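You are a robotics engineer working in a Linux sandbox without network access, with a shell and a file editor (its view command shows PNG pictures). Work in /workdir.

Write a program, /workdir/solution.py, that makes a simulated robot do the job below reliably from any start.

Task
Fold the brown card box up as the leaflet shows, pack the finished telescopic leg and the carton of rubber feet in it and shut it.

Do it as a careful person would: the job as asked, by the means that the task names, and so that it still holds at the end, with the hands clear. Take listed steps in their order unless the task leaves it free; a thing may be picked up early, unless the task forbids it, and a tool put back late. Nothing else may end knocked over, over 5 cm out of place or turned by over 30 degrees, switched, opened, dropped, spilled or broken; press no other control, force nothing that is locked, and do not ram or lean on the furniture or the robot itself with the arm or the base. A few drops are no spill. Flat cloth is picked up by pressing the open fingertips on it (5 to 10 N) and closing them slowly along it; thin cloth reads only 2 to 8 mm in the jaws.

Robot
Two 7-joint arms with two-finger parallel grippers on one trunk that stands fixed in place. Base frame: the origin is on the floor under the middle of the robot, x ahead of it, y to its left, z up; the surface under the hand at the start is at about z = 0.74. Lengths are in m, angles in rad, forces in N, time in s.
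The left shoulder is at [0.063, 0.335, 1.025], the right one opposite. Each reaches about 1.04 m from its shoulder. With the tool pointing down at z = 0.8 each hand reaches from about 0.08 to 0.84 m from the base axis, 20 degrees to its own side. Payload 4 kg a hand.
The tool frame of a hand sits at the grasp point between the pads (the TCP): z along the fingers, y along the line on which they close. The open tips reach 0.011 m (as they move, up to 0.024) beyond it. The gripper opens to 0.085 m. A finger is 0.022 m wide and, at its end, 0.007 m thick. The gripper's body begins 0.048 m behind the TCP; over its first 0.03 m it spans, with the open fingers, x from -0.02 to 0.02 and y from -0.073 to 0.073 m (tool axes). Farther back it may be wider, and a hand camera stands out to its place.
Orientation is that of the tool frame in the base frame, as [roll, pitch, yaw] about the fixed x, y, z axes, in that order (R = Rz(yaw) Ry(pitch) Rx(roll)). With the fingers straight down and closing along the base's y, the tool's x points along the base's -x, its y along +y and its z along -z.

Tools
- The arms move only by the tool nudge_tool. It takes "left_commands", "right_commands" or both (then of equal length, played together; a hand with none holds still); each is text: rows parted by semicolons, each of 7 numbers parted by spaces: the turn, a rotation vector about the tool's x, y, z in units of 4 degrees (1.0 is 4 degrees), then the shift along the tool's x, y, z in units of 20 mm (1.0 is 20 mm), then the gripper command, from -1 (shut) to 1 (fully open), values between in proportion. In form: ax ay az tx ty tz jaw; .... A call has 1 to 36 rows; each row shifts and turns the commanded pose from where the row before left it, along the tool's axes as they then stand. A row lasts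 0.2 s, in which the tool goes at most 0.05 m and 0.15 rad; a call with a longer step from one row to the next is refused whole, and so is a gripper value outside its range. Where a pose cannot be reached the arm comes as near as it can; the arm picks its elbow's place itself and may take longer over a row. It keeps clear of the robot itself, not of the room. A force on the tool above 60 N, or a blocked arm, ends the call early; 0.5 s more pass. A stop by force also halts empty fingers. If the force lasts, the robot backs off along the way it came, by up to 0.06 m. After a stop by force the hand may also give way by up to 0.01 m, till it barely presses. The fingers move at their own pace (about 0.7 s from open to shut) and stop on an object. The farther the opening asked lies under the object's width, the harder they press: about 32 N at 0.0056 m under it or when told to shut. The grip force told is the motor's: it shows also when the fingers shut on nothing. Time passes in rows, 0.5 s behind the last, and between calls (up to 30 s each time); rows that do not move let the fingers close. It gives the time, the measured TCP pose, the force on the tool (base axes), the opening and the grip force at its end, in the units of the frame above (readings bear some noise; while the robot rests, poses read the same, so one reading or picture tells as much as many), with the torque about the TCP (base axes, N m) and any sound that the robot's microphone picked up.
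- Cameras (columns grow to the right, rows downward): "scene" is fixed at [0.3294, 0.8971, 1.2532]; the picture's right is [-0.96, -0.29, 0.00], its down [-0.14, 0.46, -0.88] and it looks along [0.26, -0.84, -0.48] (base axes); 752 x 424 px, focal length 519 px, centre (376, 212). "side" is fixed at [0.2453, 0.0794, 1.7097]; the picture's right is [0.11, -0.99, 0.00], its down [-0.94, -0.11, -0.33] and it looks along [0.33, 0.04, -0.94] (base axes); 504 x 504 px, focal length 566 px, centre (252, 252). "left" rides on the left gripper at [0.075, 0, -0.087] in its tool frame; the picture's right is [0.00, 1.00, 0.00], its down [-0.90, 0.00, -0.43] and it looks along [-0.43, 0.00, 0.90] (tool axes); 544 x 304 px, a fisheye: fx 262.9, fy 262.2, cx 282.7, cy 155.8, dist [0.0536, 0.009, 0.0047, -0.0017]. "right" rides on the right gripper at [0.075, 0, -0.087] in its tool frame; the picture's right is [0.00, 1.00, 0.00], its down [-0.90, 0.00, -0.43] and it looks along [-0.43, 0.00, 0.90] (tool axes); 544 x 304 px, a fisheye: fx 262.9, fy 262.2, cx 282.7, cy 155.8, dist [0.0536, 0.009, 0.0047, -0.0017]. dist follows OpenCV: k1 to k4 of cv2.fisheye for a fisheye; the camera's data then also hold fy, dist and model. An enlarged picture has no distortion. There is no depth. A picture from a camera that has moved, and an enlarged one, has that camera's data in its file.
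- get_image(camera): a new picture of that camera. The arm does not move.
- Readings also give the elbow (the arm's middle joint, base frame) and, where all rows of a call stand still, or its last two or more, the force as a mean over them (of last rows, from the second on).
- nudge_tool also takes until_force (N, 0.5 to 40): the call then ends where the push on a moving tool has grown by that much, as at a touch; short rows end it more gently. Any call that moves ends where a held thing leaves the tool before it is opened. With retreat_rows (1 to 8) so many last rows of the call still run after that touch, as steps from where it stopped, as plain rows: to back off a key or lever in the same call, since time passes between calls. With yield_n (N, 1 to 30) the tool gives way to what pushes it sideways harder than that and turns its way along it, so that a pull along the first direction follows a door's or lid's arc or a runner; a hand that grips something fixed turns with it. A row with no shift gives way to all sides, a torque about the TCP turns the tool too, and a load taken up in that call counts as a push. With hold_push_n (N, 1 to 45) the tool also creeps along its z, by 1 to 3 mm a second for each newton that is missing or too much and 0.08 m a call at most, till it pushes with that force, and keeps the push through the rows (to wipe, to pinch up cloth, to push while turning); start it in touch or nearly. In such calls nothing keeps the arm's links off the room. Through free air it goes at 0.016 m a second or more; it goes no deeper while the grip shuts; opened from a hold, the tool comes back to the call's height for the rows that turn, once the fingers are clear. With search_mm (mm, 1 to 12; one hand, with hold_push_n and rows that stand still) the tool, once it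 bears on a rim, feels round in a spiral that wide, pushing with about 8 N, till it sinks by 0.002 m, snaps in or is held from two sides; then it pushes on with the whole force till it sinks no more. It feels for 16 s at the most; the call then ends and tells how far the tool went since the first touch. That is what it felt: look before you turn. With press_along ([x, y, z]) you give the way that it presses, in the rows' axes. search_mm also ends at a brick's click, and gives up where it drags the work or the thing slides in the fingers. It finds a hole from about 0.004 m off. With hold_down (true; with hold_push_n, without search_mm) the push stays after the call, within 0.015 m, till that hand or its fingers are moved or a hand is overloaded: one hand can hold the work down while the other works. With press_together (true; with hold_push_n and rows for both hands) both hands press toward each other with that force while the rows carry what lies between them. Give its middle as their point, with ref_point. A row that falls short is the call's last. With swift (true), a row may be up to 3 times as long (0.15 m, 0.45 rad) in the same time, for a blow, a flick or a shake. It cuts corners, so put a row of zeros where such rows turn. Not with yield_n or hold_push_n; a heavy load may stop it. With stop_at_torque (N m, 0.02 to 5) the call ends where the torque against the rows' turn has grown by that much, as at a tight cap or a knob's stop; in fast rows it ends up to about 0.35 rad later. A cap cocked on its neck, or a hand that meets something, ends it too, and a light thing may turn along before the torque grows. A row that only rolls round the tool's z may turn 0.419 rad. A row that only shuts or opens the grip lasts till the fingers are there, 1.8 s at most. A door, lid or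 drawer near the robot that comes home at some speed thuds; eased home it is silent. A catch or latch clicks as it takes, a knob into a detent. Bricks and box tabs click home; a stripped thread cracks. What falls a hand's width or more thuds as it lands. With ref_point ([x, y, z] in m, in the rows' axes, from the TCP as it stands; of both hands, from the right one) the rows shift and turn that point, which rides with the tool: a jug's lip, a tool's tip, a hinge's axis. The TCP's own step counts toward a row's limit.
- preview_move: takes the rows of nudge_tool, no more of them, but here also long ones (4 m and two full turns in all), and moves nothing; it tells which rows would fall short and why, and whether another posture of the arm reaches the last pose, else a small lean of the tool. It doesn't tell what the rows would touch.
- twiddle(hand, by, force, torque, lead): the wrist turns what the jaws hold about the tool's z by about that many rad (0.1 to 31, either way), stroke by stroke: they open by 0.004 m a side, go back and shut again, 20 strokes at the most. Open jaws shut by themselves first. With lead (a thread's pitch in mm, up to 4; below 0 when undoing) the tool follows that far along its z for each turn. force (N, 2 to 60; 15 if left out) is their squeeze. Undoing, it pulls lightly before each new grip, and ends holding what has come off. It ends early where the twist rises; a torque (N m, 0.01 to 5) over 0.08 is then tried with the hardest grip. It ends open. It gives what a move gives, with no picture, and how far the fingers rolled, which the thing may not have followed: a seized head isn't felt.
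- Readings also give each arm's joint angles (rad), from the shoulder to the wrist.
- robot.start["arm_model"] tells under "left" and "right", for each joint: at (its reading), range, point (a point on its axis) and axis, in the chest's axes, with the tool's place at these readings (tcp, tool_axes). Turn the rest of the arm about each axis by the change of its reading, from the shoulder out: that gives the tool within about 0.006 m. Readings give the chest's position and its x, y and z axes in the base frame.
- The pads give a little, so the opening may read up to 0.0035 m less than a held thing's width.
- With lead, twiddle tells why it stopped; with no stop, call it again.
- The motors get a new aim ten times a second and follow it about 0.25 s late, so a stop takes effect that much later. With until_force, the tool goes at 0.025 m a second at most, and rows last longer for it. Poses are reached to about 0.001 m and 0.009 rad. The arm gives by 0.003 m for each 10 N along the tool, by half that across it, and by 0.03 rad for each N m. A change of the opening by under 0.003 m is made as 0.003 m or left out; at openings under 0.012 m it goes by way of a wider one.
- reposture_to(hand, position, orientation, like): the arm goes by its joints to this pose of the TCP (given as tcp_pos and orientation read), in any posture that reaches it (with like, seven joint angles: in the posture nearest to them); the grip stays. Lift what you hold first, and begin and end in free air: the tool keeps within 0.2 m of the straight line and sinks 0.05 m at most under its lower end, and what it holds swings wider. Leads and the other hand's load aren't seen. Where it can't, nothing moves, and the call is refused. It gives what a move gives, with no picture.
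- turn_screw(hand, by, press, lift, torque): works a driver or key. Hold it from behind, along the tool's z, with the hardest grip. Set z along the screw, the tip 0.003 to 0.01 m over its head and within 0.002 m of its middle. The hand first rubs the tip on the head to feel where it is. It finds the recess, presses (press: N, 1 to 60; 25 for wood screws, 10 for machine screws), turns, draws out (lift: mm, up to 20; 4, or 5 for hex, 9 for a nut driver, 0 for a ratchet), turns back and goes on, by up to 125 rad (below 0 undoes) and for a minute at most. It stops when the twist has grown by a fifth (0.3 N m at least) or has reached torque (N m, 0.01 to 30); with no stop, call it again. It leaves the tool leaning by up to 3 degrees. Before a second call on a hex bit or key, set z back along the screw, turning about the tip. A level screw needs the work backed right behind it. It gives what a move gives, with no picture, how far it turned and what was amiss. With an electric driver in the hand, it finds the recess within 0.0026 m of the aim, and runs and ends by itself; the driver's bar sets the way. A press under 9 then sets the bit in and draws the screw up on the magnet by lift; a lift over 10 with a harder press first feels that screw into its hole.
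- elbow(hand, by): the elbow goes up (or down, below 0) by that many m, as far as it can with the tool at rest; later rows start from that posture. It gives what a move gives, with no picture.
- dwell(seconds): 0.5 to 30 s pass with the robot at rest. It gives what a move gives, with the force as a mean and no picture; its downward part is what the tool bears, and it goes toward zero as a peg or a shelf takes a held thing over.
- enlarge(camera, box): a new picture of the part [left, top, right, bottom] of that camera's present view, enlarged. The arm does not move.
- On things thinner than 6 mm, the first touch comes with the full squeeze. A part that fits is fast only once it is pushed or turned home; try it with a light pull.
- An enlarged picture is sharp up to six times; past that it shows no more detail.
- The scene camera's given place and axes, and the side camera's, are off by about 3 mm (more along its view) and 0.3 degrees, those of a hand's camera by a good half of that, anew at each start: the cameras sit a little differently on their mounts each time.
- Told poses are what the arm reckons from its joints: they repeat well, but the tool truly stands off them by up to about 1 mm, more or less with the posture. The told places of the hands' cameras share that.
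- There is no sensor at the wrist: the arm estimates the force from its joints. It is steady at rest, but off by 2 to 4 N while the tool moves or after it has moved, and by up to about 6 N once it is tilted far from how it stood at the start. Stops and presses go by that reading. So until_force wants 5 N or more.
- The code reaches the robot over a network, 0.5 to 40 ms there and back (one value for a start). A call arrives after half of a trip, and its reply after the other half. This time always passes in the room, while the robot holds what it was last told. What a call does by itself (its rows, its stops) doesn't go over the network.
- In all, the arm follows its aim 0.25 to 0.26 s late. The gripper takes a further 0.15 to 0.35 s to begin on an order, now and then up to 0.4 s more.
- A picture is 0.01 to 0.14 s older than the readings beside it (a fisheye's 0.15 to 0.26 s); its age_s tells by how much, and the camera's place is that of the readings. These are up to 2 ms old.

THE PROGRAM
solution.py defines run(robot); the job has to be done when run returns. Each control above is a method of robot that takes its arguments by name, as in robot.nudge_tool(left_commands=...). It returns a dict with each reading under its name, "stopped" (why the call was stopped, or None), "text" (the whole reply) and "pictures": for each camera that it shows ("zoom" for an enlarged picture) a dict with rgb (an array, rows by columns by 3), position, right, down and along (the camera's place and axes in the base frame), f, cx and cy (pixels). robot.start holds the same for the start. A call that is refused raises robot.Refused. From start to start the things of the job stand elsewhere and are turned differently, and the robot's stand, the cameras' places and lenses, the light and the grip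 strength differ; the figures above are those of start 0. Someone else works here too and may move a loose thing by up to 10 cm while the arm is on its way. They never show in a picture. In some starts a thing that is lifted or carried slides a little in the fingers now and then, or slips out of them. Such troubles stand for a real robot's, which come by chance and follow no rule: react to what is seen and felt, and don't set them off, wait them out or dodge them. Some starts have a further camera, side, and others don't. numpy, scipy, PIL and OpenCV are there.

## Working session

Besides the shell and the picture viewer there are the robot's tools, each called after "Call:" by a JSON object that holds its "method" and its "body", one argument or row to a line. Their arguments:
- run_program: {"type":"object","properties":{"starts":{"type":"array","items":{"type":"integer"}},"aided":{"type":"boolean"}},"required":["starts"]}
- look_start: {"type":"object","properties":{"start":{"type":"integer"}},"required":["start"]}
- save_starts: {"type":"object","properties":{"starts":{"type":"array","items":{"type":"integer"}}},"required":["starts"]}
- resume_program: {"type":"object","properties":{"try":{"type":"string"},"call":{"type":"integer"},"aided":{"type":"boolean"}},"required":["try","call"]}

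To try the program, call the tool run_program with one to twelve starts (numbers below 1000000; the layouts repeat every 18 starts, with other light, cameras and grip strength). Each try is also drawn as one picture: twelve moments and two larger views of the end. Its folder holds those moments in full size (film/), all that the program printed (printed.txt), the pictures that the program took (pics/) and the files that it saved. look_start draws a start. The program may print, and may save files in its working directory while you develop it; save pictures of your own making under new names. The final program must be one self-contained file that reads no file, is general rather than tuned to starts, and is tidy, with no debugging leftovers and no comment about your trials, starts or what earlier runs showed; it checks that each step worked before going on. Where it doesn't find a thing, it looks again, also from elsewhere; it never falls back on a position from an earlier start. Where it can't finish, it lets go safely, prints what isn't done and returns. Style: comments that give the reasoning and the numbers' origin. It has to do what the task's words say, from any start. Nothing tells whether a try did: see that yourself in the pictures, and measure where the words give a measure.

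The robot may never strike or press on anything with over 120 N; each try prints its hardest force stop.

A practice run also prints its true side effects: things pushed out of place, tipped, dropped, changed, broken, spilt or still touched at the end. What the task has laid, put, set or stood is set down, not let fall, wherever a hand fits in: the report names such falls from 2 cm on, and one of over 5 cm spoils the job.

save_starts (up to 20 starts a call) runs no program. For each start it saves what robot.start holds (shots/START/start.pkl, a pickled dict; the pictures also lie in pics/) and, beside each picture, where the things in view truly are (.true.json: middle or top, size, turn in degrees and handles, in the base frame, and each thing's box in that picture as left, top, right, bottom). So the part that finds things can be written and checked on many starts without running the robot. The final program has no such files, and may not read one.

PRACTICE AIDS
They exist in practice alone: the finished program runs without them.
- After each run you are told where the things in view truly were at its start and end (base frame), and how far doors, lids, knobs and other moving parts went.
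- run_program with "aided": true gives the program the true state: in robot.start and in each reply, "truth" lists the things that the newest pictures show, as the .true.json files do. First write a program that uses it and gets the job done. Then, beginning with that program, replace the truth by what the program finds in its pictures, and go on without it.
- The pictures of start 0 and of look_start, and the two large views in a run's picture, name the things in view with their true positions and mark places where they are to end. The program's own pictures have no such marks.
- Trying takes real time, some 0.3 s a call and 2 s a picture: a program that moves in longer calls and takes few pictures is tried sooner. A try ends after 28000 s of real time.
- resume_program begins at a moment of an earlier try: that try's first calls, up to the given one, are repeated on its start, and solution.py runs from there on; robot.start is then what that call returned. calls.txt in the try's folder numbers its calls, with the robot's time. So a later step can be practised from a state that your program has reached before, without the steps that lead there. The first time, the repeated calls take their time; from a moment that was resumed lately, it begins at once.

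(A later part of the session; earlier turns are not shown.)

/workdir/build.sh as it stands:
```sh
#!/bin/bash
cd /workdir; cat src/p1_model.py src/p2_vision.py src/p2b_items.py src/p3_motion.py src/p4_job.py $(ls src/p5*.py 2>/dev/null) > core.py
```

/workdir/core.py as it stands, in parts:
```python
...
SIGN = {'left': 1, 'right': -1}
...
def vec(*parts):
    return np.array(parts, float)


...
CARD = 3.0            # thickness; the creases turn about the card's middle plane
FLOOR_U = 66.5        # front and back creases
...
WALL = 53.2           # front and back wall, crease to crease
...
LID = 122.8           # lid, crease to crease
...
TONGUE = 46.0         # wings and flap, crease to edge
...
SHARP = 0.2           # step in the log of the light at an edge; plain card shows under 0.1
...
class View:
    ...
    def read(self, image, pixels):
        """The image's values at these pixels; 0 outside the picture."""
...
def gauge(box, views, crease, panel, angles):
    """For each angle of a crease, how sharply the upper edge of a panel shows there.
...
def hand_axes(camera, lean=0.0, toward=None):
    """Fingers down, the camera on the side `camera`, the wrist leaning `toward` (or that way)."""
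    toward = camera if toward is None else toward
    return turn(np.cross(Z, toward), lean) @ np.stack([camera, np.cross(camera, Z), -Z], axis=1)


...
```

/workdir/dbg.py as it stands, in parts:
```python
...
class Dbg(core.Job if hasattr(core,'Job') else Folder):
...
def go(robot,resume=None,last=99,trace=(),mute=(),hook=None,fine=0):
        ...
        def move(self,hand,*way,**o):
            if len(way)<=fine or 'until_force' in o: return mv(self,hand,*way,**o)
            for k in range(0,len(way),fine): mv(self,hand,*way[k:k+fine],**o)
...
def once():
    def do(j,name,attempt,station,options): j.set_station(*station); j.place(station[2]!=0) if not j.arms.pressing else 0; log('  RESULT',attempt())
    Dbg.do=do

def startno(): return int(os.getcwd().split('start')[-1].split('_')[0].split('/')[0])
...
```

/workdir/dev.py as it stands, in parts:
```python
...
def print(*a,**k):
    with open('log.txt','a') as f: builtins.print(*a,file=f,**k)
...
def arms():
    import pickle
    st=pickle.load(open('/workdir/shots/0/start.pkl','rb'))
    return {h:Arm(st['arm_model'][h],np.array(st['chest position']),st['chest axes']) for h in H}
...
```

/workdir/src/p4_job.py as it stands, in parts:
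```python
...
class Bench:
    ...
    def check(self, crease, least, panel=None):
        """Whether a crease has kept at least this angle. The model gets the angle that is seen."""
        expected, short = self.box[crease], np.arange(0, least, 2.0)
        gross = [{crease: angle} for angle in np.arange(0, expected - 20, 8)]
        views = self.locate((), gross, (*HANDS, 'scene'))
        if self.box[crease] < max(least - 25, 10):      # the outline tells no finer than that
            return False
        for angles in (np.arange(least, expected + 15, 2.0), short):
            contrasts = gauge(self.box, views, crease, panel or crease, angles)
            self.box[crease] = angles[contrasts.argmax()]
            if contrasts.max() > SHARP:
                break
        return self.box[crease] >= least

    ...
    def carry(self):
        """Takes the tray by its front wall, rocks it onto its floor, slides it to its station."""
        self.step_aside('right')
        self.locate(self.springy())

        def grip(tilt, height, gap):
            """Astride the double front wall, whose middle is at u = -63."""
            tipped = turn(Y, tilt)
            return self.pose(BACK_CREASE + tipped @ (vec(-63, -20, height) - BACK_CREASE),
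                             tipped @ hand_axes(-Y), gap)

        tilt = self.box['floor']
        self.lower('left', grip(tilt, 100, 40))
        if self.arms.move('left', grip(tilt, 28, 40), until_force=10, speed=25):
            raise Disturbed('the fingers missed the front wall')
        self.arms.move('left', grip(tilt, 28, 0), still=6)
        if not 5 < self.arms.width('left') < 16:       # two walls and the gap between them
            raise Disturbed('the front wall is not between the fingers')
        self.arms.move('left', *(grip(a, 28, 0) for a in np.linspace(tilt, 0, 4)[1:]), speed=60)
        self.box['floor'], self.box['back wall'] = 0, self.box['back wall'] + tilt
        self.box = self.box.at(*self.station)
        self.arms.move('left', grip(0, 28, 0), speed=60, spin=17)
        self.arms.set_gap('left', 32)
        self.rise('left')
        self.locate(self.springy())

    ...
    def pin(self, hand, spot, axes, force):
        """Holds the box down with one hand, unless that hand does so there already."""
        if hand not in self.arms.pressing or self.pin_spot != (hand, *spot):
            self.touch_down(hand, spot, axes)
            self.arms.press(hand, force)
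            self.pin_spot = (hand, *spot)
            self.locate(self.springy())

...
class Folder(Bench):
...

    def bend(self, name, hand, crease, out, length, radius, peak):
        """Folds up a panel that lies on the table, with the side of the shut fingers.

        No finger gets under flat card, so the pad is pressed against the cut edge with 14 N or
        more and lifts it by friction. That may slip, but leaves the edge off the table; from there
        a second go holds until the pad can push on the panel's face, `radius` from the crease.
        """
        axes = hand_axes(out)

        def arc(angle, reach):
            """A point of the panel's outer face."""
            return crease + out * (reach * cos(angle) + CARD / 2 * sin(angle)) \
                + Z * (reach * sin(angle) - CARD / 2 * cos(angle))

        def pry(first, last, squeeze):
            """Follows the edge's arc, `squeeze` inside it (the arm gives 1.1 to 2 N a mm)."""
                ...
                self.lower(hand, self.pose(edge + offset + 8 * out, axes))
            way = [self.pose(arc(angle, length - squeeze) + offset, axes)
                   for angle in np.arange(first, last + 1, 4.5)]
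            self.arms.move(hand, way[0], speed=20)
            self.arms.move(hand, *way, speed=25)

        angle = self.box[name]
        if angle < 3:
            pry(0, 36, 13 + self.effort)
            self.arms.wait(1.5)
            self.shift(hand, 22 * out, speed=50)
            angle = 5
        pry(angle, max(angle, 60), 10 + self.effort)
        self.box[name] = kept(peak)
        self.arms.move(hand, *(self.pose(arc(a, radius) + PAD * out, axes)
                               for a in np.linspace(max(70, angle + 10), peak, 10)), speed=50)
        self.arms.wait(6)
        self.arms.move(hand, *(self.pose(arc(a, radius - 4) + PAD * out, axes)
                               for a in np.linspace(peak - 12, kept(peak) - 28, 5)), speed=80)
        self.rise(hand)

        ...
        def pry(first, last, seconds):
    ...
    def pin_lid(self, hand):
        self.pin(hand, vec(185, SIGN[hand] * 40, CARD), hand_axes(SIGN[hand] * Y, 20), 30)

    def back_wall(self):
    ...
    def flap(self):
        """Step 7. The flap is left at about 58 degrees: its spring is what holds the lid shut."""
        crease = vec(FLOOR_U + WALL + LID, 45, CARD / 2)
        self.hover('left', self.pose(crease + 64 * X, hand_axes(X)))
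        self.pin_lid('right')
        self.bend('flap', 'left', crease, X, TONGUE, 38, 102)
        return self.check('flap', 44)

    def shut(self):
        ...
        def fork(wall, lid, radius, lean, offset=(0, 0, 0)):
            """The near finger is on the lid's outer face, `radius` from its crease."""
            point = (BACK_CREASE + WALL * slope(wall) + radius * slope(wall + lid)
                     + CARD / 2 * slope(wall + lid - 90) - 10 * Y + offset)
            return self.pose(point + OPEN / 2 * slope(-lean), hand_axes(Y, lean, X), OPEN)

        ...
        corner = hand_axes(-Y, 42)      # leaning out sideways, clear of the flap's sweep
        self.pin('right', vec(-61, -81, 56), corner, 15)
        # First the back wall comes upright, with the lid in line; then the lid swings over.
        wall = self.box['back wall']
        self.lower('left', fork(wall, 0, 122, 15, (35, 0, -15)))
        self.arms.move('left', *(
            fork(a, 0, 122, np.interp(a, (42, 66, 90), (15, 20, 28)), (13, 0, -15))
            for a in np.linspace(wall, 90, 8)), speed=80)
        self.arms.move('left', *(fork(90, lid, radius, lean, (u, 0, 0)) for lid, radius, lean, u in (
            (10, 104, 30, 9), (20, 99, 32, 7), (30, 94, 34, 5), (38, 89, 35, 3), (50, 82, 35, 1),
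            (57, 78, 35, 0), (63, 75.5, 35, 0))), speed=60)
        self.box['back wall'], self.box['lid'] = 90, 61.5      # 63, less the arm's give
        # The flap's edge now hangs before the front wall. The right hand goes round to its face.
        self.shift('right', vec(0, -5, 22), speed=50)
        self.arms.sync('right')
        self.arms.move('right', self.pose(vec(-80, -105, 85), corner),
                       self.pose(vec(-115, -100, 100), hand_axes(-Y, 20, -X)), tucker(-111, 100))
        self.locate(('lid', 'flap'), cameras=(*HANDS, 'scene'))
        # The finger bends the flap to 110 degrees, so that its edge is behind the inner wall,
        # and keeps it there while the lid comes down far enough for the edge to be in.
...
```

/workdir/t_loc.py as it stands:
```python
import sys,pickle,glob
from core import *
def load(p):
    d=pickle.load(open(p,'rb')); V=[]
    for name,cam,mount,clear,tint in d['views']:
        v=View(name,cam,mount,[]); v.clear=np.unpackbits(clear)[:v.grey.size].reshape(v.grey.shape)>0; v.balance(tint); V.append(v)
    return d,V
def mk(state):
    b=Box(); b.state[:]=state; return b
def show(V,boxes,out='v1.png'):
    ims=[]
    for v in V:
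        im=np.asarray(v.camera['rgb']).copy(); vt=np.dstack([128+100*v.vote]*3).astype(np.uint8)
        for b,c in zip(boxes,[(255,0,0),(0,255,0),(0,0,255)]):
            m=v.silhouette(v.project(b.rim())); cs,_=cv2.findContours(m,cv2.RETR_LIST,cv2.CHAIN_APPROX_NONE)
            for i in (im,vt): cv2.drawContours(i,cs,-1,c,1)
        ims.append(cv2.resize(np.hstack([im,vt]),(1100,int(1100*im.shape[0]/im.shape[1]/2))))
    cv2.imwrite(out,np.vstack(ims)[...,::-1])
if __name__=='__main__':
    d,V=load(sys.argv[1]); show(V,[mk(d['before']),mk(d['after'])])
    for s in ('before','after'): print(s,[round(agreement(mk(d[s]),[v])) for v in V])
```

```bash
cd /workdir && cat > t_gauge.py <<'E'
import sys,glob,pickle
from t_loc import *
from multiprocessing import Pool
TN={'left wing':'left lid wing','right wing':'right lid wing','flap':'lid flap'}
LEAST={'side':80,'ear':70,'wall':24,'floor':20,'wing':78,'flap':44}
def one(p):
    d=pickle.load(open(p,'rb')); o=d['options']
    if not o or len(o[0])!=1 or d['loose']: return
    crease=list(o[0])[0]; d,V=load(p); T=d['T']
    true=T.get('brown card box',{}).get('tilt',-1) if crease=='floor' else T.get(TN.get(crease,crease),{}).get('now',-1)
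    b=mk(d['after']); ex=mk(d['before'])[crease]; gross=b[crease]
    panel={'front wall':'inner wall','floor':'wall top'}.get(crease,crease)
    A=np.arange(0,ex+15,2.0); g=gauge(b,V,crease,panel,A)
    return p,crease,true,ex,gross,A,g
if __name__=='__main__':
    R=[r for r in Pool(4).map(one,sorted(glob.glob('runs/06[128]_*/loc*.pkl'))) if r]
    pickle.dump(R,open('gauge.pkl','wb')); print(len(R))
E
time python t_gauge.py && python - <<'E'
import pickle,numpy as np
R=pickle.load(open('/workdir/gauge.pkl','rb'))
LEAST={'side':80,'ear':70,'wall':24,'floor':20,'wing':78,'flap':44}
for p,c,true,ex,gross,A,g in R:
    L=LEAST[c.split()[-1]]; hi=A>=L; best=A[g.argmax()]
    if abs(best-true)>6 or (true<L): print(p[5:],c,'true %.0f ex %.0f gross %.0f best %.0f(%.2f) hi %.0f(%.2f)'%(true,ex,gross,best,g.max(),A[hi][g[hi].argmax()],g[hi].max()))
E
```

```text
239
061_start11/loc099.pkl left side true 87 ex 86 gross 85 best 22(0.65) hi 90(0.30)
061_start11/loc131.pkl left back ear true 87 ex 86 gross 86 best 4(0.66) hi 84(0.37)
061_start11/loc356.pkl left wing true 88 ex 87 gross 87 best 22(0.73) hi 80(0.32)
061_start15/loc133.pkl left side true 87 ex 86 gross 84 best 24(0.73) hi 90(0.47)
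061_start15/loc165.pkl left back ear true 87 ex 86 gross 86 best 4(0.76) hi 84(0.63)
061_start15/loc190.pkl right back ear true 88 ex 86 gross 86 best 6(0.65) hi 82(0.42)
061_start15/loc206.pkl right front ear true 89 ex 86 gross 86 best 4(0.92) hi 90(0.72)
061_start15/loc243.pkl front wall true 40 ex 37 gross 40 best 48(0.58) hi 48(0.58)
061_start15/loc354.pkl right wing true 86 ex 87 gross 88 best 94(0.72) hi 94(0.72)
061_start15/loc390.pkl left wing true 88 ex 87 gross 86 best 24(0.69) hi 86(0.48)
061_start17/loc171.pkl left back ear true 88 ex 86 gross 86 best 2(0.72) hi 88(0.49)
061_start17/loc196.pkl right back ear true 88 ex 86 gross 86 best 100(0.82) hi 100(0.82)
061_start17/loc331.pkl floor true 33 ex 31 gross 33 best 10(0.81) hi 34(0.66)
061_start19/loc132.pkl left front ear true 88 ex 86 gross 86 best 40(0.81) hi 88(0.78)
061_start19/loc148.pkl left back ear true 87 ex 86 gross 86 best 2(0.69) hi 100(0.67)
061_start19/loc173.pkl right back ear true 88 ex 86 gross 86 best 8(0.57) hi 98(0.46)
061_start19/loc309.pkl floor true 32 ex 31 gross 32 best 10(0.50) hi 32(0.48)
061_start2/loc139.pkl left side true 86 ex 86 gross 85 best 34(0.50) hi 88(0.50)
061_start2/loc171.pkl left back ear true 88 ex 86 gross 86 best 4(0.70) hi 88(0.54)
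061_start2/loc196.pkl right back ear true 88 ex 86 gross 86 best 4(0.51) hi 86(0.47)
061_start2/loc394.pkl left wing true 89 ex 87 gross 87 best 32(0.60) hi 84(0.45)
061_start8/loc099.pkl left side true 87 ex 86 gross 85 best 24(0.61) hi 86(0.28)
061_start8/loc131.pkl left back ear true 88 ex 86 gross 86 best 4(0.69) hi 84(0.38)
061_start8/loc156.pkl right back ear true 88 ex 86 gross 86 best 4(0.49) hi 82(0.43)
061_start8/loc354.pkl left wing true 87 ex 87 gross 87 best 26(0.69) hi 86(0.24)
062_start20/loc136.pkl left side true 86 ex 86 gross 85 best 38(0.54) hi 88(0.33)
062_start20/loc168.pkl left back ear true 87 ex 86 gross 86 best 6(0.74) hi 88(0.45)
062_start20/loc245.pkl front wall true 40 ex 37 gross 40 best 10(0.84) hi 40(0.53)
062_start20/loc416.pkl left wing true 87 ex 87 gross 87 best 38(0.59) hi 88(0.27)
062_start21/loc099.pkl left side true 87 ex 86 gross 84 best 36(0.59) hi 90(0.47)
062_start21/loc131.pkl left back ear true 88 ex 86 gross 86 best 4(0.72) hi 88(0.52)
062_start21/loc156.pkl right back ear true 89 ex 86 gross 86 best 4(0.51) hi 86(0.48)
062_start21/loc172.pkl right front ear true 88 ex 86 gross 86 best 82(0.73) hi 82(0.73)
062_start21/loc209.pkl front wall true 3 ex 37 gross 1 best 0(0.41) hi 40(0.27)
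062_start22/loc116.pkl left side true 87 ex 86 gross 84 best 20(0.78) hi 90(0.65)
062_start22/loc148.pkl left back ear true 88 ex 86 gross 86 best 2(0.76) hi 86(0.66)
062_start22/loc173.pkl right back ear true 87 ex 86 gross 86 best 4(0.51) hi 82(0.50)
062_start22/loc311.pkl floor true 32 ex 31 gross 32 best 44(0.48) hi 44(0.48)
062_start22/loc374.pkl left wing true 88 ex 87 gross 87 best 20(0.81) hi 90(0.55)
062_start23/loc131.pkl left back ear true 88 ex 86 gross 86 best 2(0.73) hi 84(0.59)
062_start23/loc156.pkl right back ear true 88 ex 86 gross 86 best 4(0.54) hi 84(0.45)
062_start23/loc296.pkl floor true 33 ex 31 gross 33 best 44(0.60) hi 44(0.60)
062_start23/loc358.pkl left wing true 88 ex 87 gross 87 best 38(0.65) hi 84(0.49)
062_start24/loc116.pkl left side true 87 ex 86 gross 84 best 28(0.64) hi 88(0.54)
062_start24/loc173.pkl right back ear true 89 ex 86 gross 86 best 6(0.63) hi 84(0.43)
062_start24/loc225.pkl front wall true 4 ex 37 gross 1 best 2(0.61) hi 42(0.21)
062_start25/loc119.pkl left side true 87 ex 86 gross 85 best 26(0.67) hi 82(0.53)
062_start25/loc151.pkl left back ear true 88 ex 86 gross 86 best 4(0.62) hi 88(0.45)
062_start25/loc176.pkl right back ear true 88 ex 86 gross 86 best 4(0.51) hi 82(0.49)
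062_start25/loc380.pkl left wing true 88 ex 87 gross 86 best 82(0.56) hi 82(0.56)
062_start27/loc116.pkl left side true 88 ex 86 gross 84 best 34(0.70) hi 92(0.57)
062_start27/loc148.pkl left back ear true 87 ex 86 gross 86 best 2(0.80) hi 86(0.48)
062_start27/loc173.pkl right back ear true 88 ex 86 gross 86 best 8(0.56) hi 90(0.54)
062_start27/loc376.pkl left wing true 88 ex 87 gross 87 best 32(0.70) hi 86(0.44)
062_start3/loc099.pkl left side true 86 ex 86 gross 85 best 28(0.66) hi 84(0.47)
062_start3/loc131.pkl left back ear true 87 ex 86 gross 86 best 4(0.68) hi 90(0.57)
062_start3/loc156.pkl right back ear true 87 ex 86 gross 86 best 6(0.51) hi 84(0.46)
062_start3/loc357.pkl left wing true 88 ex 87 gross 87 best 28(0.73) hi 88(0.51)
068_start13/loc099.pkl left side true 87 ex 86 gross 84 best 42(0.48) hi 88(0.42)
068_start13/loc131.pkl left back ear true 89 ex 86 gross 86 best 2(0.76) hi 88(0.55)
068_start13/loc156.pkl right back ear true 83 ex 86 gross 86 best 6(0.49) hi 78(0.40)
068_start13/loc172.pkl right front ear true 89 ex 86 gross 86 best 70(0.62) hi 70(0.62)
068_start13/loc385.pkl flap true 6 ex 59 gross 7 best 10(0.83) hi 68(0.20)
068_start14/loc136.pkl left side true 87 ex 86 gross 84 best 26(0.64) hi 84(0.45)
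068_start14/loc168.pkl left back ear true 88 ex 86 gross 86 best 6(0.77) hi 88(0.44)
068_start14/loc193.pkl right back ear true 87 ex 86 gross 86 best 6(0.55) hi 86(0.47)
068_start14/loc397.pkl left wing true 88 ex 87 gross 86 best 28(0.60) hi 82(0.48)
068_start16/loc082.pkl left side true 87 ex 86 gross 84 best 28(0.62) hi 84(0.41)
068_start16/loc114.pkl left back ear true 87 ex 86 gross 86 best 4(0.68) hi 84(0.38)
068_start16/loc139.pkl right back ear true 89 ex 86 gross 86 best 10(0.53) hi 86(0.46)
068_start16/loc342.pkl left wing true 88 ex 87 gross 87 best 26(0.63) hi 90(0.26)
068_start16/loc368.pkl flap true 2 ex 59 gross 0 best 4(0.47) hi 68(0.09)
068_start18/loc117.pkl left side true 88 ex 86 gross 65 best 32(0.55) hi 88(0.39)
068_start18/loc149.pkl left back ear true 88 ex 86 gross 86 best 4(0.75) hi 90(0.52)
068_start18/loc174.pkl right back ear true 88 ex 86 gross 86 best 4(0.47) hi 84(0.42)
068_start18/loc378.pkl left wing true 89 ex 87 gross 87 best 32(0.63) hi 92(0.40)
068_start21/loc099.pkl left side true 87 ex 86 gross 84 best 36(0.59) hi 88(0.53)
068_start21/loc115.pkl left front ear true 88 ex 86 gross 86 best 82(0.78) hi 82(0.78)
068_start21/loc131.pkl left back ear true 87 ex 86 gross 86 best 4(0.67) hi 86(0.55)
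068_start21/loc156.pkl right back ear true 89 ex 86 gross 86 best 4(0.52) hi 88(0.46)
068_start21/loc359.pkl left wing true 88 ex 87 gross 87 best 36(0.60) hi 88(0.52)
068_start21/loc385.pkl flap true 2 ex 59 gross 0 best 2(0.54) hi 44(0.18)
068_start24/loc081.pkl right side true 86 ex 86 gross 86 best 60(0.67) hi 84(0.66)
068_start24/loc116.pkl left side true 86 ex 86 gross 86 best 28(0.69) hi 82(0.47)
068_start24/loc148.pkl left back ear true 88 ex 86 gross 86 best 4(0.63) hi 90(0.51)
068_start24/loc173.pkl right back ear true 88 ex 86 gross 86 best 6(0.62) hi 84(0.48)
068_start24/loc189.pkl right front ear true 88 ex 86 gross 86 best 74(0.73) hi 74(0.73)
068_start24/loc313.pkl floor true 32 ex 31 gross 32 best 44(0.42) hi 44(0.42)
068_start24/loc375.pkl left wing true 88 ex 87 gross 87 best 26(0.71) hi 90(0.36)
068_start24/loc401.pkl flap true 1 ex 59 gross 0 best 0(0.28) hi 68(0.11)
068_start33/loc136.pkl left side true 87 ex 86 gross 84 best 30(0.66) hi 86(0.50)
068_start33/loc168.pkl left back ear true 86 ex 86 gross 86 best 6(0.76) hi 88(0.57)
068_start33/loc193.pkl right back ear true 89 ex 86 gross 86 best 6(0.59) hi 88(0.51)
068_start33/loc209.pkl right front ear true 90 ex 86 gross 86 best 76(0.89) hi 76(0.89)
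068_start33/loc333.pkl floor true 32 ex 31 gross 32 best 44(0.34) hi 44(0.34)
068_start33/loc396.pkl left wing true 88 ex 87 gross 87 best 30(0.76) hi 88(0.48)
068_start33/loc422.pkl flap true 42 ex 59 gross 36 best 40(1.36) hi 64(0.65)
068_start38/loc139.pkl left side true 87 ex 86 gross 84 best 28(0.71) hi 88(0.46)
068_start38/loc171.pkl left back ear true 86 ex 86 gross 86 best 4(0.65) hi 88(0.53)
068_start38/loc400.pkl left wing true 88 ex 87 gross 87 best 26(0.73) hi 82(0.36)
068_start38/loc426.pkl flap true 3 ex 59 gross 0 best 8(0.48) hi 60(0.08)
real	0m18.784s
user	0m34.106s
sys	0m1.937s
```

```bash
cd /workdir && python - <<'E'
import pickle,numpy as np
R=pickle.load(open('/workdir/gauge.pkl','rb'))
LEAST={'side':80,'ear':70,'wall':24,'floor':20,'wing':78,'flap':44}
for w in (6,10,14):
  print('--',w)
  for p,c,true,ex,gross,A,g in R:
    L=LEAST[c.split()[-1]]
    if gross<max(L-25,10): continue
    k=A>=gross-w; best=A[k][g[k].argmax()]
    if (best>=L)!=(true>=L) or g[k].max()<0.2: print(p[5:],c,'true %.0f ex %.0f gross %.0f best %.0f(%.2f)'%(true,ex,gross,best,g[k].max()))
E
```

```text
-- 6
068_start18/loc117.pkl left side true 88 ex 86 gross 65 best 60(0.41)
-- 10
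068_start18/loc117.pkl left side true 88 ex 86 gross 65 best 60(0.41)
-- 14
068_start18/loc117.pkl left side true 88 ex 86 gross 65 best 60(0.41)
```

```bash
cd /workdir && python - <<'E'
import pickle,numpy as np
R=pickle.load(open('/workdir/gauge.pkl','rb'))
LEAST={'side':80,'ear':70,'wall':24,'floor':20,'wing':78,'flap':44}
for w in (8,14,20):
  out=[]
  for p,c,true,ex,gross,A,g in R:
    L=LEAST[c.split()[-1]]
    if gross<max(L-25,10): continue
    lo=(A>=min(gross,L)-w)&(A<L); hi=A>=L
    out.append((g[lo].max()/g[hi].max(),p[5:],c,round(true),round(gross)))
  print(w,*['%.2f %s %s %d %d'%o for o in sorted(out)[-6:]],sep='\n  ')
E
```

```text
8
  1.04 068_start18/loc117.pkl left side 88 65
  1.10 061_start11/loc356.pkl left wing 88 87
  1.13 062_start20/loc416.pkl left wing 87 87
  1.18 061_start8/loc354.pkl left wing 87 87
  1.28 068_start16/loc342.pkl left wing 88 87
  2.07 068_start33/loc422.pkl flap 42 36
14
  1.27 062_start20/loc416.pkl left wing 87 87
  1.33 061_start8/loc354.pkl left wing 87 87
  1.35 061_start11/loc356.pkl left wing 88 87
  1.58 062_start20/loc245.pkl front wall 40 40
  1.60 068_start16/loc342.pkl left wing 88 87
  2.07 068_start33/loc422.pkl flap 42 36
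20
  1.32 061_start11/loc099.pkl left side 87 85
  1.33 061_start8/loc354.pkl left wing 87 87
  1.35 061_start11/loc356.pkl left wing 88 87
  1.58 062_start20/loc245.pkl front wall 40 40
  1.60 068_start16/loc342.pkl left wing 88 87
  2.07 068_start33/loc422.pkl flap 42 36
```

```bash
cd /workdir && python - <<'E'
p='src/p4_job.py'; s=open(p).read()
def rep(a,b):
    global s
    assert s.count(a)==1,a
    s=s.replace(a,b)
rep('''        expected, short = self.box[crease], np.arange(0, least, 2.0)
''','''        expected = self.box[crease]
''')
rep('''        for angles in (np.arange(least, expected + 15, 2.0), short):
            contrasts = gauge(self.box, views, crease, panel or crease, angles)
            self.box[crease] = angles[contrasts.argmax()]
            if contrasts.max() > SHARP:
                break
        return''','''        angles = np.arange(min(self.box[crease], least) - 8, expected + 15, 2.0)
        contrasts = gauge(self.box, views, crease, panel or crease, angles)
        # Other edges lie near, so a sharp one where it is expected has the benefit of the doubt.
        scores = np.where(angles >= least, contrasts * (contrasts > SHARP), contrasts / 1.7)
        self.box[crease] = angles[scores.argmax()]
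        return''')
rep("def bend(self, name, hand, crease, out, length, radius, peak):","def bend(self, name, hand, crease, out, length, radius, peak, firmness=13):")
rep('''        a second go holds until the pad can push on the panel's face, `radius` from the crease.
''','''        a second go holds until the pad can push on the panel's face, `radius` from the crease.
        `firmness` is how far the finger aims past the edge.
''')
rep("pry(0, 36, 13 + self.effort)","pry(0, 36, firmness + self.effort)")
rep("pry(angle, max(angle, 60), 10 + self.effort)","pry(angle, max(angle, 60), firmness - 3 + self.effort)")
rep('''        self.pin(hand, vec(185, SIGN[hand] * 40, CARD), hand_axes(SIGN[hand] * Y, 20), 30)
''','''        """45 N keep the box from swivelling about the finger under up to 1.5 N m."""
        self.pin(hand, vec(185, SIGN[hand] * 40, CARD), hand_axes(SIGN[hand] * Y, 20), 45)
''')
rep("crease = vec(FLOOR_U + WALL + LID, 45, CARD / 2)","crease = vec(FLOOR_U + WALL + LID, 32, CARD / 2)")
rep('''        self.bend('flap', 'left', crease, X, TONGUE, 38, 102)
''','''        # Its crease is half as long again as a wing's, and so takes that much more friction.
        self.bend('flap', 'left', crease, X, TONGUE, 36, 102, firmness=19)
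''')
rep('''        self.arms.move('left', *(fork(90, lid, radius, lean, (u, 0, 0)) for lid, radius, lean, u in (
            (10, 104, 30, 9), (20, 99, 32, 7), (30, 94, 34, 5), (38, 89, 35, 3), (50, 82, 35, 1),
            (57, 78, 35, 0), (63, 75.5, 35, 0))), speed=60)
''','''        self.arms.move('left', *(
            fork(90, lid, radius, lean, (u, 0, 0)) for lid, radius, lean, u in (
                (10, 104, 30, 9), (20, 99, 32, 7), (30, 94, 34, 5), (38, 89, 35, 3),
                (50, 82, 35, 1), (57, 78, 35, 0), (63, 75.5, 35, 0))), speed=60)
''')
open(p,'w').write(s)
E
./build.sh; grep "== step 9" runs/068_start{21,24,16}/log.txt
cat > solution.py <<'E'
import sys; sys.path.insert(0,'/workdir')
import dbg
def run(robot):
    dbg.once()
    def hook(j): j.pin_spot=None
    dbg.go(robot,resume=('068_start%d'%dbg.startno(),10),last=10,trace=(10,),fine=2,mute=('ear','side','wing','wall','right'),hook=hook)
E
```

```text
runs/068_start21/log.txt:== step 9 left wing in call 323 t=548 real=338
runs/068_start24/log.txt:== step 9 left wing in call 340 t=567 real=345
runs/068_start16/log.txt:== step 9 left wing in call 307 t=531 real=315
```

Call:
{"method": "resume_program", "body": {
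  "try": "068_start21",
  "call": 359,
  "aided": true
}}

```text
start 21: the program ran to its end; ended at 694 s after 51 calls; force stops 0; side effects: spares box lid is still touched; picture: runs/071_start21/film.png
truly, at the start (base frame, m): brown card box middle [0.427, 0.155, 0.741], turned -84.0 degrees; finished telescopic leg middle [0.339, -0.197, 0.76], turned 91.0 degrees; brown card box inside top [0.429, 0.155, 0.743], turned -84.0 degrees; carton of rubber feet middle [0.401, -0.2, 0.76], turned 91.0 degrees; brown card box left back ear middle [0.506, 0.287, 0.741], turned to 0.0 degrees (shut 90.0, open 0.0); brown card box back wall middle [0.52, 0.164, 0.741], turned to -0.0 degrees (shut 90.0, open 0.0); brown card box left side middle [0.414, 0.277, 0.741], turned to 0.0 degrees (shut 90.0, open 0.0); brown card box left lid wing middle [0.599, 0.285, 0.741], turned to 0.0 degrees (shut 90.0, open 0.0); order board middle [0.371, -0.19, 0.752], turned 1.0 degrees; brown card box lid middle [0.607, 0.173, 0.741], turned to -0.0 degrees (shut 90.0, open 0.0); brown card box left front ear middle [0.322, 0.267, 0.741], turned to -0.0 degrees (shut 90.0, open 0.0); brown card box front wall middle [0.334, 0.145, 0.741], turned to -0.0 degrees (shut 90.0, open 0.0); brown card box right back ear middle [0.532, 0.042, 0.741], turned to 0.0 degrees (shut 90.0, open 0.0); brown card box lid flap middle [0.69, 0.182, 0.741], turned to 0.0 degrees (shut 90.0, open 0.0); brown card box right side middle [0.44, 0.032, 0.741], turned to 0.0 degrees (shut 90.0, open 0.0); brown card box wall top middle [0.305, 0.142, 0.741], turned to -0.0 degrees (shut 90.0, open 0.0)
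truly, at the end (base frame, m): brown card box middle [0.425, 0.187, 0.778], turned -88.0 degrees; finished telescopic leg middle [0.339, -0.197, 0.76], turned 91.0 degrees; brown card box inside top [0.427, 0.187, 0.778], turned -88.0 degrees; carton of rubber feet middle [0.401, -0.2, 0.76], turned 91.0 degrees; brown card box right lid wing middle [0.602, 0.101, 0.761], turned to 87.7 degrees (shut 90.0, open 0.0); brown card box lid middle [0.595, 0.193, 0.741], turned to 0.1 degrees (shut 90.0, open 0.0); brown card box lid flap middle [0.669, 0.196, 0.76], turned to 55.6 degrees (shut 90.0, open 0.0); brown card box back wall middle [0.507, 0.19, 0.741], turned to 33.0 degrees (shut 90.0, open 0.0); brown card box right back ear middle [0.496, 0.122, 0.765], turned to 88.0 degrees (shut 90.0, open 0.0); brown card box left lid wing middle [0.594, 0.286, 0.761], turned to 87.5 degrees (shut 90.0, open 0.0); brown card box left back ear middle [0.491, 0.257, 0.764], turned to 85.7 degrees (shut 90.0, open 0.0); brown card box right side middle [0.443, 0.091, 0.8], turned to 89.6 degrees (shut 90.0, open 0.0); box leaflet middle [0.868, 0.162, 0.873], turned -100.0 degrees; brown card box left side middle [0.436, 0.284, 0.8], turned to 89.8 degrees (shut 90.0, open 0.0); brown card box wall top middle [0.401, 0.186, 0.857], turned to 83.5 degrees (shut 90.0, open 0.0); brown card box inner wall middle [0.39, 0.185, 0.834], turned to 95.6 degrees (shut 90.0, open 0.0)
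truly, parts that move: brown card box left back ear turns from 90 (shut) to 0 (open) degrees: 0 at the start, 0 to 85.7 on the way, 85.7 at the end; brown card box back wall turns from 90 (shut) to 0 (open) degrees: -0 at the start, -0 to 33 on the way, 33 at the end; brown card box left side turns from 90 (shut) to 0 (open) degrees: 0 at the start, 0 to 89.9 on the way, 89.8 at the end; brown card box left lid wing turns from 90 (shut) to 0 (open) degrees: 0 at the start, 0 to 87.5 on the way, 87.5 at the end; brown card box lid turns from 90 (shut) to 0 (open) degrees: -0 at the start, -0 to 0.1 on the way, 0.1 at the end; brown card box left front ear turns from 90 (shut) to 0 (open) degrees: -0 at the start, -0 to -0 on the way, -0 at the end; brown card box front wall turns from 90 (shut) to 0 (open) degrees: -0 at the start, -0 to 89.5 on the way, 89.5 at the end; brown card box right back ear turns from 90 (shut) to 0 (open) degrees: 0 at the start, 0 to 88.1 on the way, 88 at the end
```

```bash
cd /workdir && cat runs/071_start21/log.txt | cut -c1-150
```

```text
== step 10 flap in call 359 t=616 real=0
  . 360 L(306 32 152)F(1 -1 -1)w0G28 g206 box 10 -2 38 33 
  . 361 L(306 32 152)F(0 -1 -1)w0G29 g206 box 10 -2 38 33 
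  . 362 L(306 32 152)F(0 -1 -1)w0G29 g173 box 10 -2 38 33 
  . 363 L(306 32 152)F(0 -1 -1)w0G28 g169 box 10 -2 38 33 
  . 364 L(306 32 152)F(0 -1 -1)w0G29 g202 box 10 -2 38 33 
  . 365 L(306 32 152)F(-0 -1 -1)w0G28 g204 box 10 -2 38 33 
  . 366 L(306 32 153)F(0 -1 -1)w0G28 g204 box 10 -2 38 33 
  loc 369 [415.3 190.8   0.3] err [ 1.   1.8 -0.2] hits 68 0.97 x1 f 33/33
  . 370 L(306 32 151)F(-0 -1 -1)w0G28 g204 box 10 -2 38 33 
  . 371 L(306 32 6)F(-1 -2 -1)w0G28 g169 box 11 -2 38 33 
  . 372 L(306 32 0)F(-1 -1 1)w0G28 g168 box 11 -2 38 33 
  . 373 L(306 32 0)F(-1 -1 0)w0G28 g168 box 11 -2 38 33 
  . 374 L(299 32 1)F(-1 -1 0)w0G28 g163 box 11 -2 38 33 lf=2
  . 375 L(295 35 8)F(22 -1 -1)w0G32 g158 box 9 -4 38 33 lf=10
  . 376 L(294 36 10)F(21 -1 -2)w0G32 g159 box 9 -4 38 33 lf=12
  . 377 L(293 36 14)F(20 0 -1)w0G32 g158 box 9 -4 38 33 lf=18
  . 378 L(292 36 19)F(18 1 2)w0G32 g158 box 9 -4 38 33 lf=25
  . 379 L(289 36 24)F(17 1 4)w0G32 g158 box 9 -4 38 33 lf=32
  . 380 L(288 36 27)F(16 1 6)w0G32 g157 box 9 -4 38 33 lf=35
  . 382 L(296 33 16)F(-2 -1 -0)w0G28 g161 box 9 -4 38 33 lf=15
  . 383 L(297 31 150)F(-1 -1 -2)w0G28 g197 box 9 -4 38 33 lf=15
  . 384 L(306 32 150)F(-0 -0 -1)w0G28 g202 box 9 -4 38 33 lf=15
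  . 385 L(305 32 4)F(-1 -1 -1)w0G28 g167 box 9 -4 38 33 lf=15
  . 386 L(307 32 0)F(-2 -0 0)w0G28 g166 box 9 -4 38 33 lf=15
  . 387 L(306 33 0)F(-1 -1 -0)w0G28 g166 box 9 -4 38 33 lf=15
  . 388 L(295 32 1)F(-0 -1 -1)w0G32 g159 box 9 -4 38 33 lf=16
  . 389 L(292 32 9)F(17 -2 5)w0G32 g154 box 9 -4 38 33 lf=27
  . 390 L(291 33 11)F(16 -1 5)w0G32 g154 box 9 -4 38 33 lf=29
  . 391 L(288 33 15)F(15 -1 5)w0G32 g153 box 9 -4 38 33 lf=35
  . 392 L(285 32 19)F(13 -1 4)w0G32 g151 box 9 -4 38 33 lf=44
  . 393 L(277 33 17)F(6 -0 1)w0G32 g148 box 9 -4 38 33 lf=57
  . 394 L(272 32 19)F(4 -1 0)w0G32 g146 box 9 -4 38 33 lf=63
  . 395 L(269 33 21)F(3 -1 -2)w0G32 g144 box 9 -4 38 33 lf=69
  . 396 L(266 32 22)F(3 -1 -2)w0G31 g143 box 9 -4 38 33 lf=72
  . 397 L(266 32 35)F(3 -2 -4)w0G32 g144 box 9 -4 38 33 lf=73
  . 398 L(262 32 36)F(2 -1 -4)w0G32 g143 box 9 -4 38 33 lf=79
  . 399 L(257 32 37)F(3 -1 -2)w0G32 g141 box 9 -4 38 33 lf=84
  . 400 L(252 32 38)F(3 -2 -2)w0G28 g138 box 9 -4 38 33 lf=91
  . 401 L(249 32 37)F(5 -1 -2)w0G32 g136 box 9 -4 38 33 lf=96
  . 403 L(263 32 31)F(-1 -2 -1)w0G32 g143 box 10 -4 38 33 lf=77
  . 404 L(278 32 24)F(0 -1 -1)w0G29 g149 box 10 -4 38 33 lf=56
  . 405 L(281 32 16)F(-1 -1 -0)w0G29 g150 box 10 -4 38 33 lf=56
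  . 406 L(282 33 150)F(-1 -1 -2)w0G28 g189 box 10 -4 38 33 lf=56
  loc 410 [414.3 188.6   1.9] err [ 1.   2.4 -0.4] hits 182 0.97 x1 f 57/56
  CHECK flap True got 54 true 56 from 35: 59 31 24 29 32 38 121 143 63 39 33 24 30 21
  RESULT True
  done 410 L(284 26 150)F(-1 -1 -2)w0G29 g189 box 11 -2 38 33 lf=56
  worst gap 136@402 joint 31lj6@384 elbowy -126@362 j6 52@360
== end call 410 real=57
```

```bash
cd /workdir; cat src/p1_model.py; awk 'length>100' src/*.py
```

```text
"""Fold the card box as the leaflet shows, pack the leg and the carton, and shut the lid.

Lengths are in mm and angles in degrees; metres and radians appear only where the robot is
called. The box frame has its origin on the table under the middle of the box's floor, u toward
the lid, v to the left and z up.

Card springs back: a crease that is held for 5 s keeps about 0.635 * (its angle - 9.5 degrees).
So a panel that has to stand upright by itself is bent to about 145 degrees.
"""
import copy
import itertools
import re

import cv2
import numpy as np
from scipy.spatial.transform import Rotation

X, Y, Z = np.eye(3)
HANDS = ('left', 'right')
SIGN = {'left': 1, 'right': -1}
OTHER = {'left': 'right', 'right': 'left'}
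TABLE = 740.0         # height of the table's top


class Failed(Exception):
    """A step did not work and could not be put right."""


class Disturbed(Exception):
    """Something is not where it was expected; the step has to be begun again."""


def cos(angle):
    return np.cos(np.radians(angle))


def sin(angle):
    return np.sin(np.radians(angle))


def wrap(angle):
    return (angle + 180.0) % 360.0 - 180.0


def vec(*parts):
    return np.array(parts, float)


def unit(vector):
    return vector / np.linalg.norm(vector, axis=-1, keepdims=True).clip(1e-9)


def turn(axis, angle):
    """The matrix of a turn about a unit axis."""
    k = np.array([[0, -axis[2], axis[1]], [axis[2], 0, -axis[0]], [-axis[1], axis[0], 0]])
    return np.eye(3) + sin(angle) * k + (1 - cos(angle)) * k @ k


def slope(angle):
    """The direction in the u-z plane that rises by this angle from +u."""
    return vec(cos(angle), 0, sin(angle))


# --------------------------------------------------------------------------------------------
# The box as a tree of hinged panels. The sizes are measured on the flat blank, from above.
# --------------------------------------------------------------------------------------------

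CARD = 3.0            # thickness; the creases turn about the card's middle plane
FLOOR_U = 66.5        # front and back creases
FLOOR_V = 96.5        # side creases
EAR_U = 63.5          # creases of the ears
WALL = 53.2           # front and back wall, crease to crease
SIDE = 53.5           # side wall, crease to edge
TOP = 6.3             # the strip between the front wall and the inner wall
LID = 122.8           # lid, crease to crease
WING_V = 91.5         # creases of the lid's wings
TONGUE = 46.0         # wings and flap, crease to edge
BACK_CREASE = vec(FLOOR_U, 0, CARD / 2)


def _panels():
    """name -> (parent, a point of its crease, direction away from the crease, outline)."""
    def mirrored(*half):
        return [*half, *((u, -v) for u, v in reversed(half))]

    front, lid = -FLOOR_U - WALL, FLOOR_U + WALL
    inner, flap = front - TOP, lid + LID
    panels = {
        'floor': (None, (FLOOR_U, 0), -X, mirrored((FLOOR_U, FLOOR_V), (-FLOOR_U, FLOOR_V))),
        'front wall': ('floor', (-FLOOR_U, 0), -X, mirrored((-FLOOR_U, 98), (front, 98))),
        'wall top': ('front wall', (front, 0), -X, mirrored((front, 94), (inner, 94))),
        'inner wall': ('wall top', (inner, 0), -X, mirrored(
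            (inner, 94), (-177.5, 91), (-177.5, 70), (-180.5, 69), (-180.5, 38), (-177.5, 37))),
        'back wall': (None, (FLOOR_U, 0), X, mirrored((FLOOR_U, 96), (lid, 96))),
        'lid': ('back wall', (lid, 0), X, mirrored((lid, 92), (flap, 92))),
        'flap': ('lid', (flap, 0), X, mirrored((flap, 87.5), (flap + TONGUE, 76))),
    }
    wing = [(126, WING_V), (128, 101), (134, 111), (145, 120), (160, 129.5), (176, 137.5),
            (219.5, 137.5), (236.5, WING_V)]
    side = [(EAR_U, FLOOR_V), (EAR_U, 150), (-EAR_U, 150), (-EAR_U, FLOOR_V)]
    ear = [(EAR_U, 99.5), (123.5, 99.5), (123.5, 138), (103, 148), (EAR_U, 148)]
    for hand, s in SIGN.items():
        panels[f'{hand} wing'] = ('lid', (0, s * WING_V), s * Y, [(u, s * v) for u, v in wing])
        panels[f'{hand} side'] = ('floor', (0, s * FLOOR_V), s * Y, [(u, s * v) for u, v in side])
        for end, e in (('front', -1), ('back', 1)):
            panels[f'{hand} {end} ear'] = (f'{hand} side', (e * EAR_U, 0), e * X,
                                           [(e * u, s * v) for u, v in ear])
    return panels


PANELS = _panels()
NAMES = list(PANELS)


class Samples:
    """Points of the flat blank: along every panel's edges, and spread over its face."""

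    def __init__(self, edge_step=7.0, face_step=24.0):
        rim, self.edges, self.outlines, face = [], [], [], []
        for index, (_, _, _, outline) in enumerate(PANELS.values()):
            corners, first = np.array(outline, float), len(rim)
            for a, b in zip(corners, np.roll(corners, -1, axis=0)):
                steps = max(2, round(np.linalg.norm(b - a) / edge_step))
                self.edges.append(slice(len(rim), len(rim) + steps + 1))
                rim += [(*(a + (b - a) * k / steps), index, 0 < k < steps)
                        for k in range(steps + 1)]
            self.outlines.append(slice(first, len(rim)))
            low, high = corners.min(0), corners.max(0)
            face += [(u, v, index)
                     for u in np.arange(low[0] + 10, high[0] - 4, face_step)
                     for v in np.arange(low[1] + 10, high[1] - 4, face_step)
                     if cv2.pointPolygonTest(corners.astype(np.float32), (u, v), True) > 4]
        rim, face = np.array(rim), np.array(face)
        self.rim = np.stack([np.c_[rim[:, :2], np.full(len(rim), z)] for z in (0, CARD)])
        self.rim_panel = rim[:, 2].astype(int)
        self.between_corners = np.flatnonzero(rim[:, 3])
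        self.face = np.c_[face[:, :2], np.full(len(face), CARD / 2)]
        self.face_panel = face[:, 2].astype(int)


SAMPLES = Samples()


class Box:
    """Where the box is and how far each crease is bent.

    The floor and the back wall both count from the table, about the crease between them, so
    the tray can be tipped while the lid lies flat.
    """

    def __init__(self):
        self.state = np.zeros(3 + len(NAMES))     # x, y, yaw and the creases

    def __getitem__(self, name):
        return self.state[3 + NAMES.index(name)]

    def __setitem__(self, name, angle):
        self.state[3 + NAMES.index(name)] = angle

    def at(self, *pose):
        """The same box at another x, y and yaw."""
        other = copy.deepcopy(self)
        other.state[:3] = pose
        return other

    @property
    def yaw(self):
        return self.state[2]

    @property
    def origin(self):
        return vec(*self.state[:2], TABLE)

    @property
    def axes(self):
        return turn(Z, self.yaw)

    def place(self, points, panels):
        """Carries points of the flat blank along with their panels, into the base frame."""
        turns, shifts = np.zeros((len(NAMES), 3, 3)), np.zeros((len(NAMES), 3))
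        for index, (parent, crease, away, _) in enumerate(PANELS.values()):
            up = NAMES.index(parent) if parent else None
            axes, origin = (turns[up], shifts[up]) if parent else (self.axes, self.origin)
            bend = turn((away[1], -away[0], 0), self.state[3 + index])
            pivot = vec(*crease, CARD / 2)
            turns[index], shifts[index] = axes @ bend, origin + axes @ (pivot - bend @ pivot)
        return np.einsum('nij,...nj->...ni', turns[panels], points) + shifts[panels]

    def rim(self):
        return self.place(SAMPLES.rim, SAMPLES.rim_panel)
```

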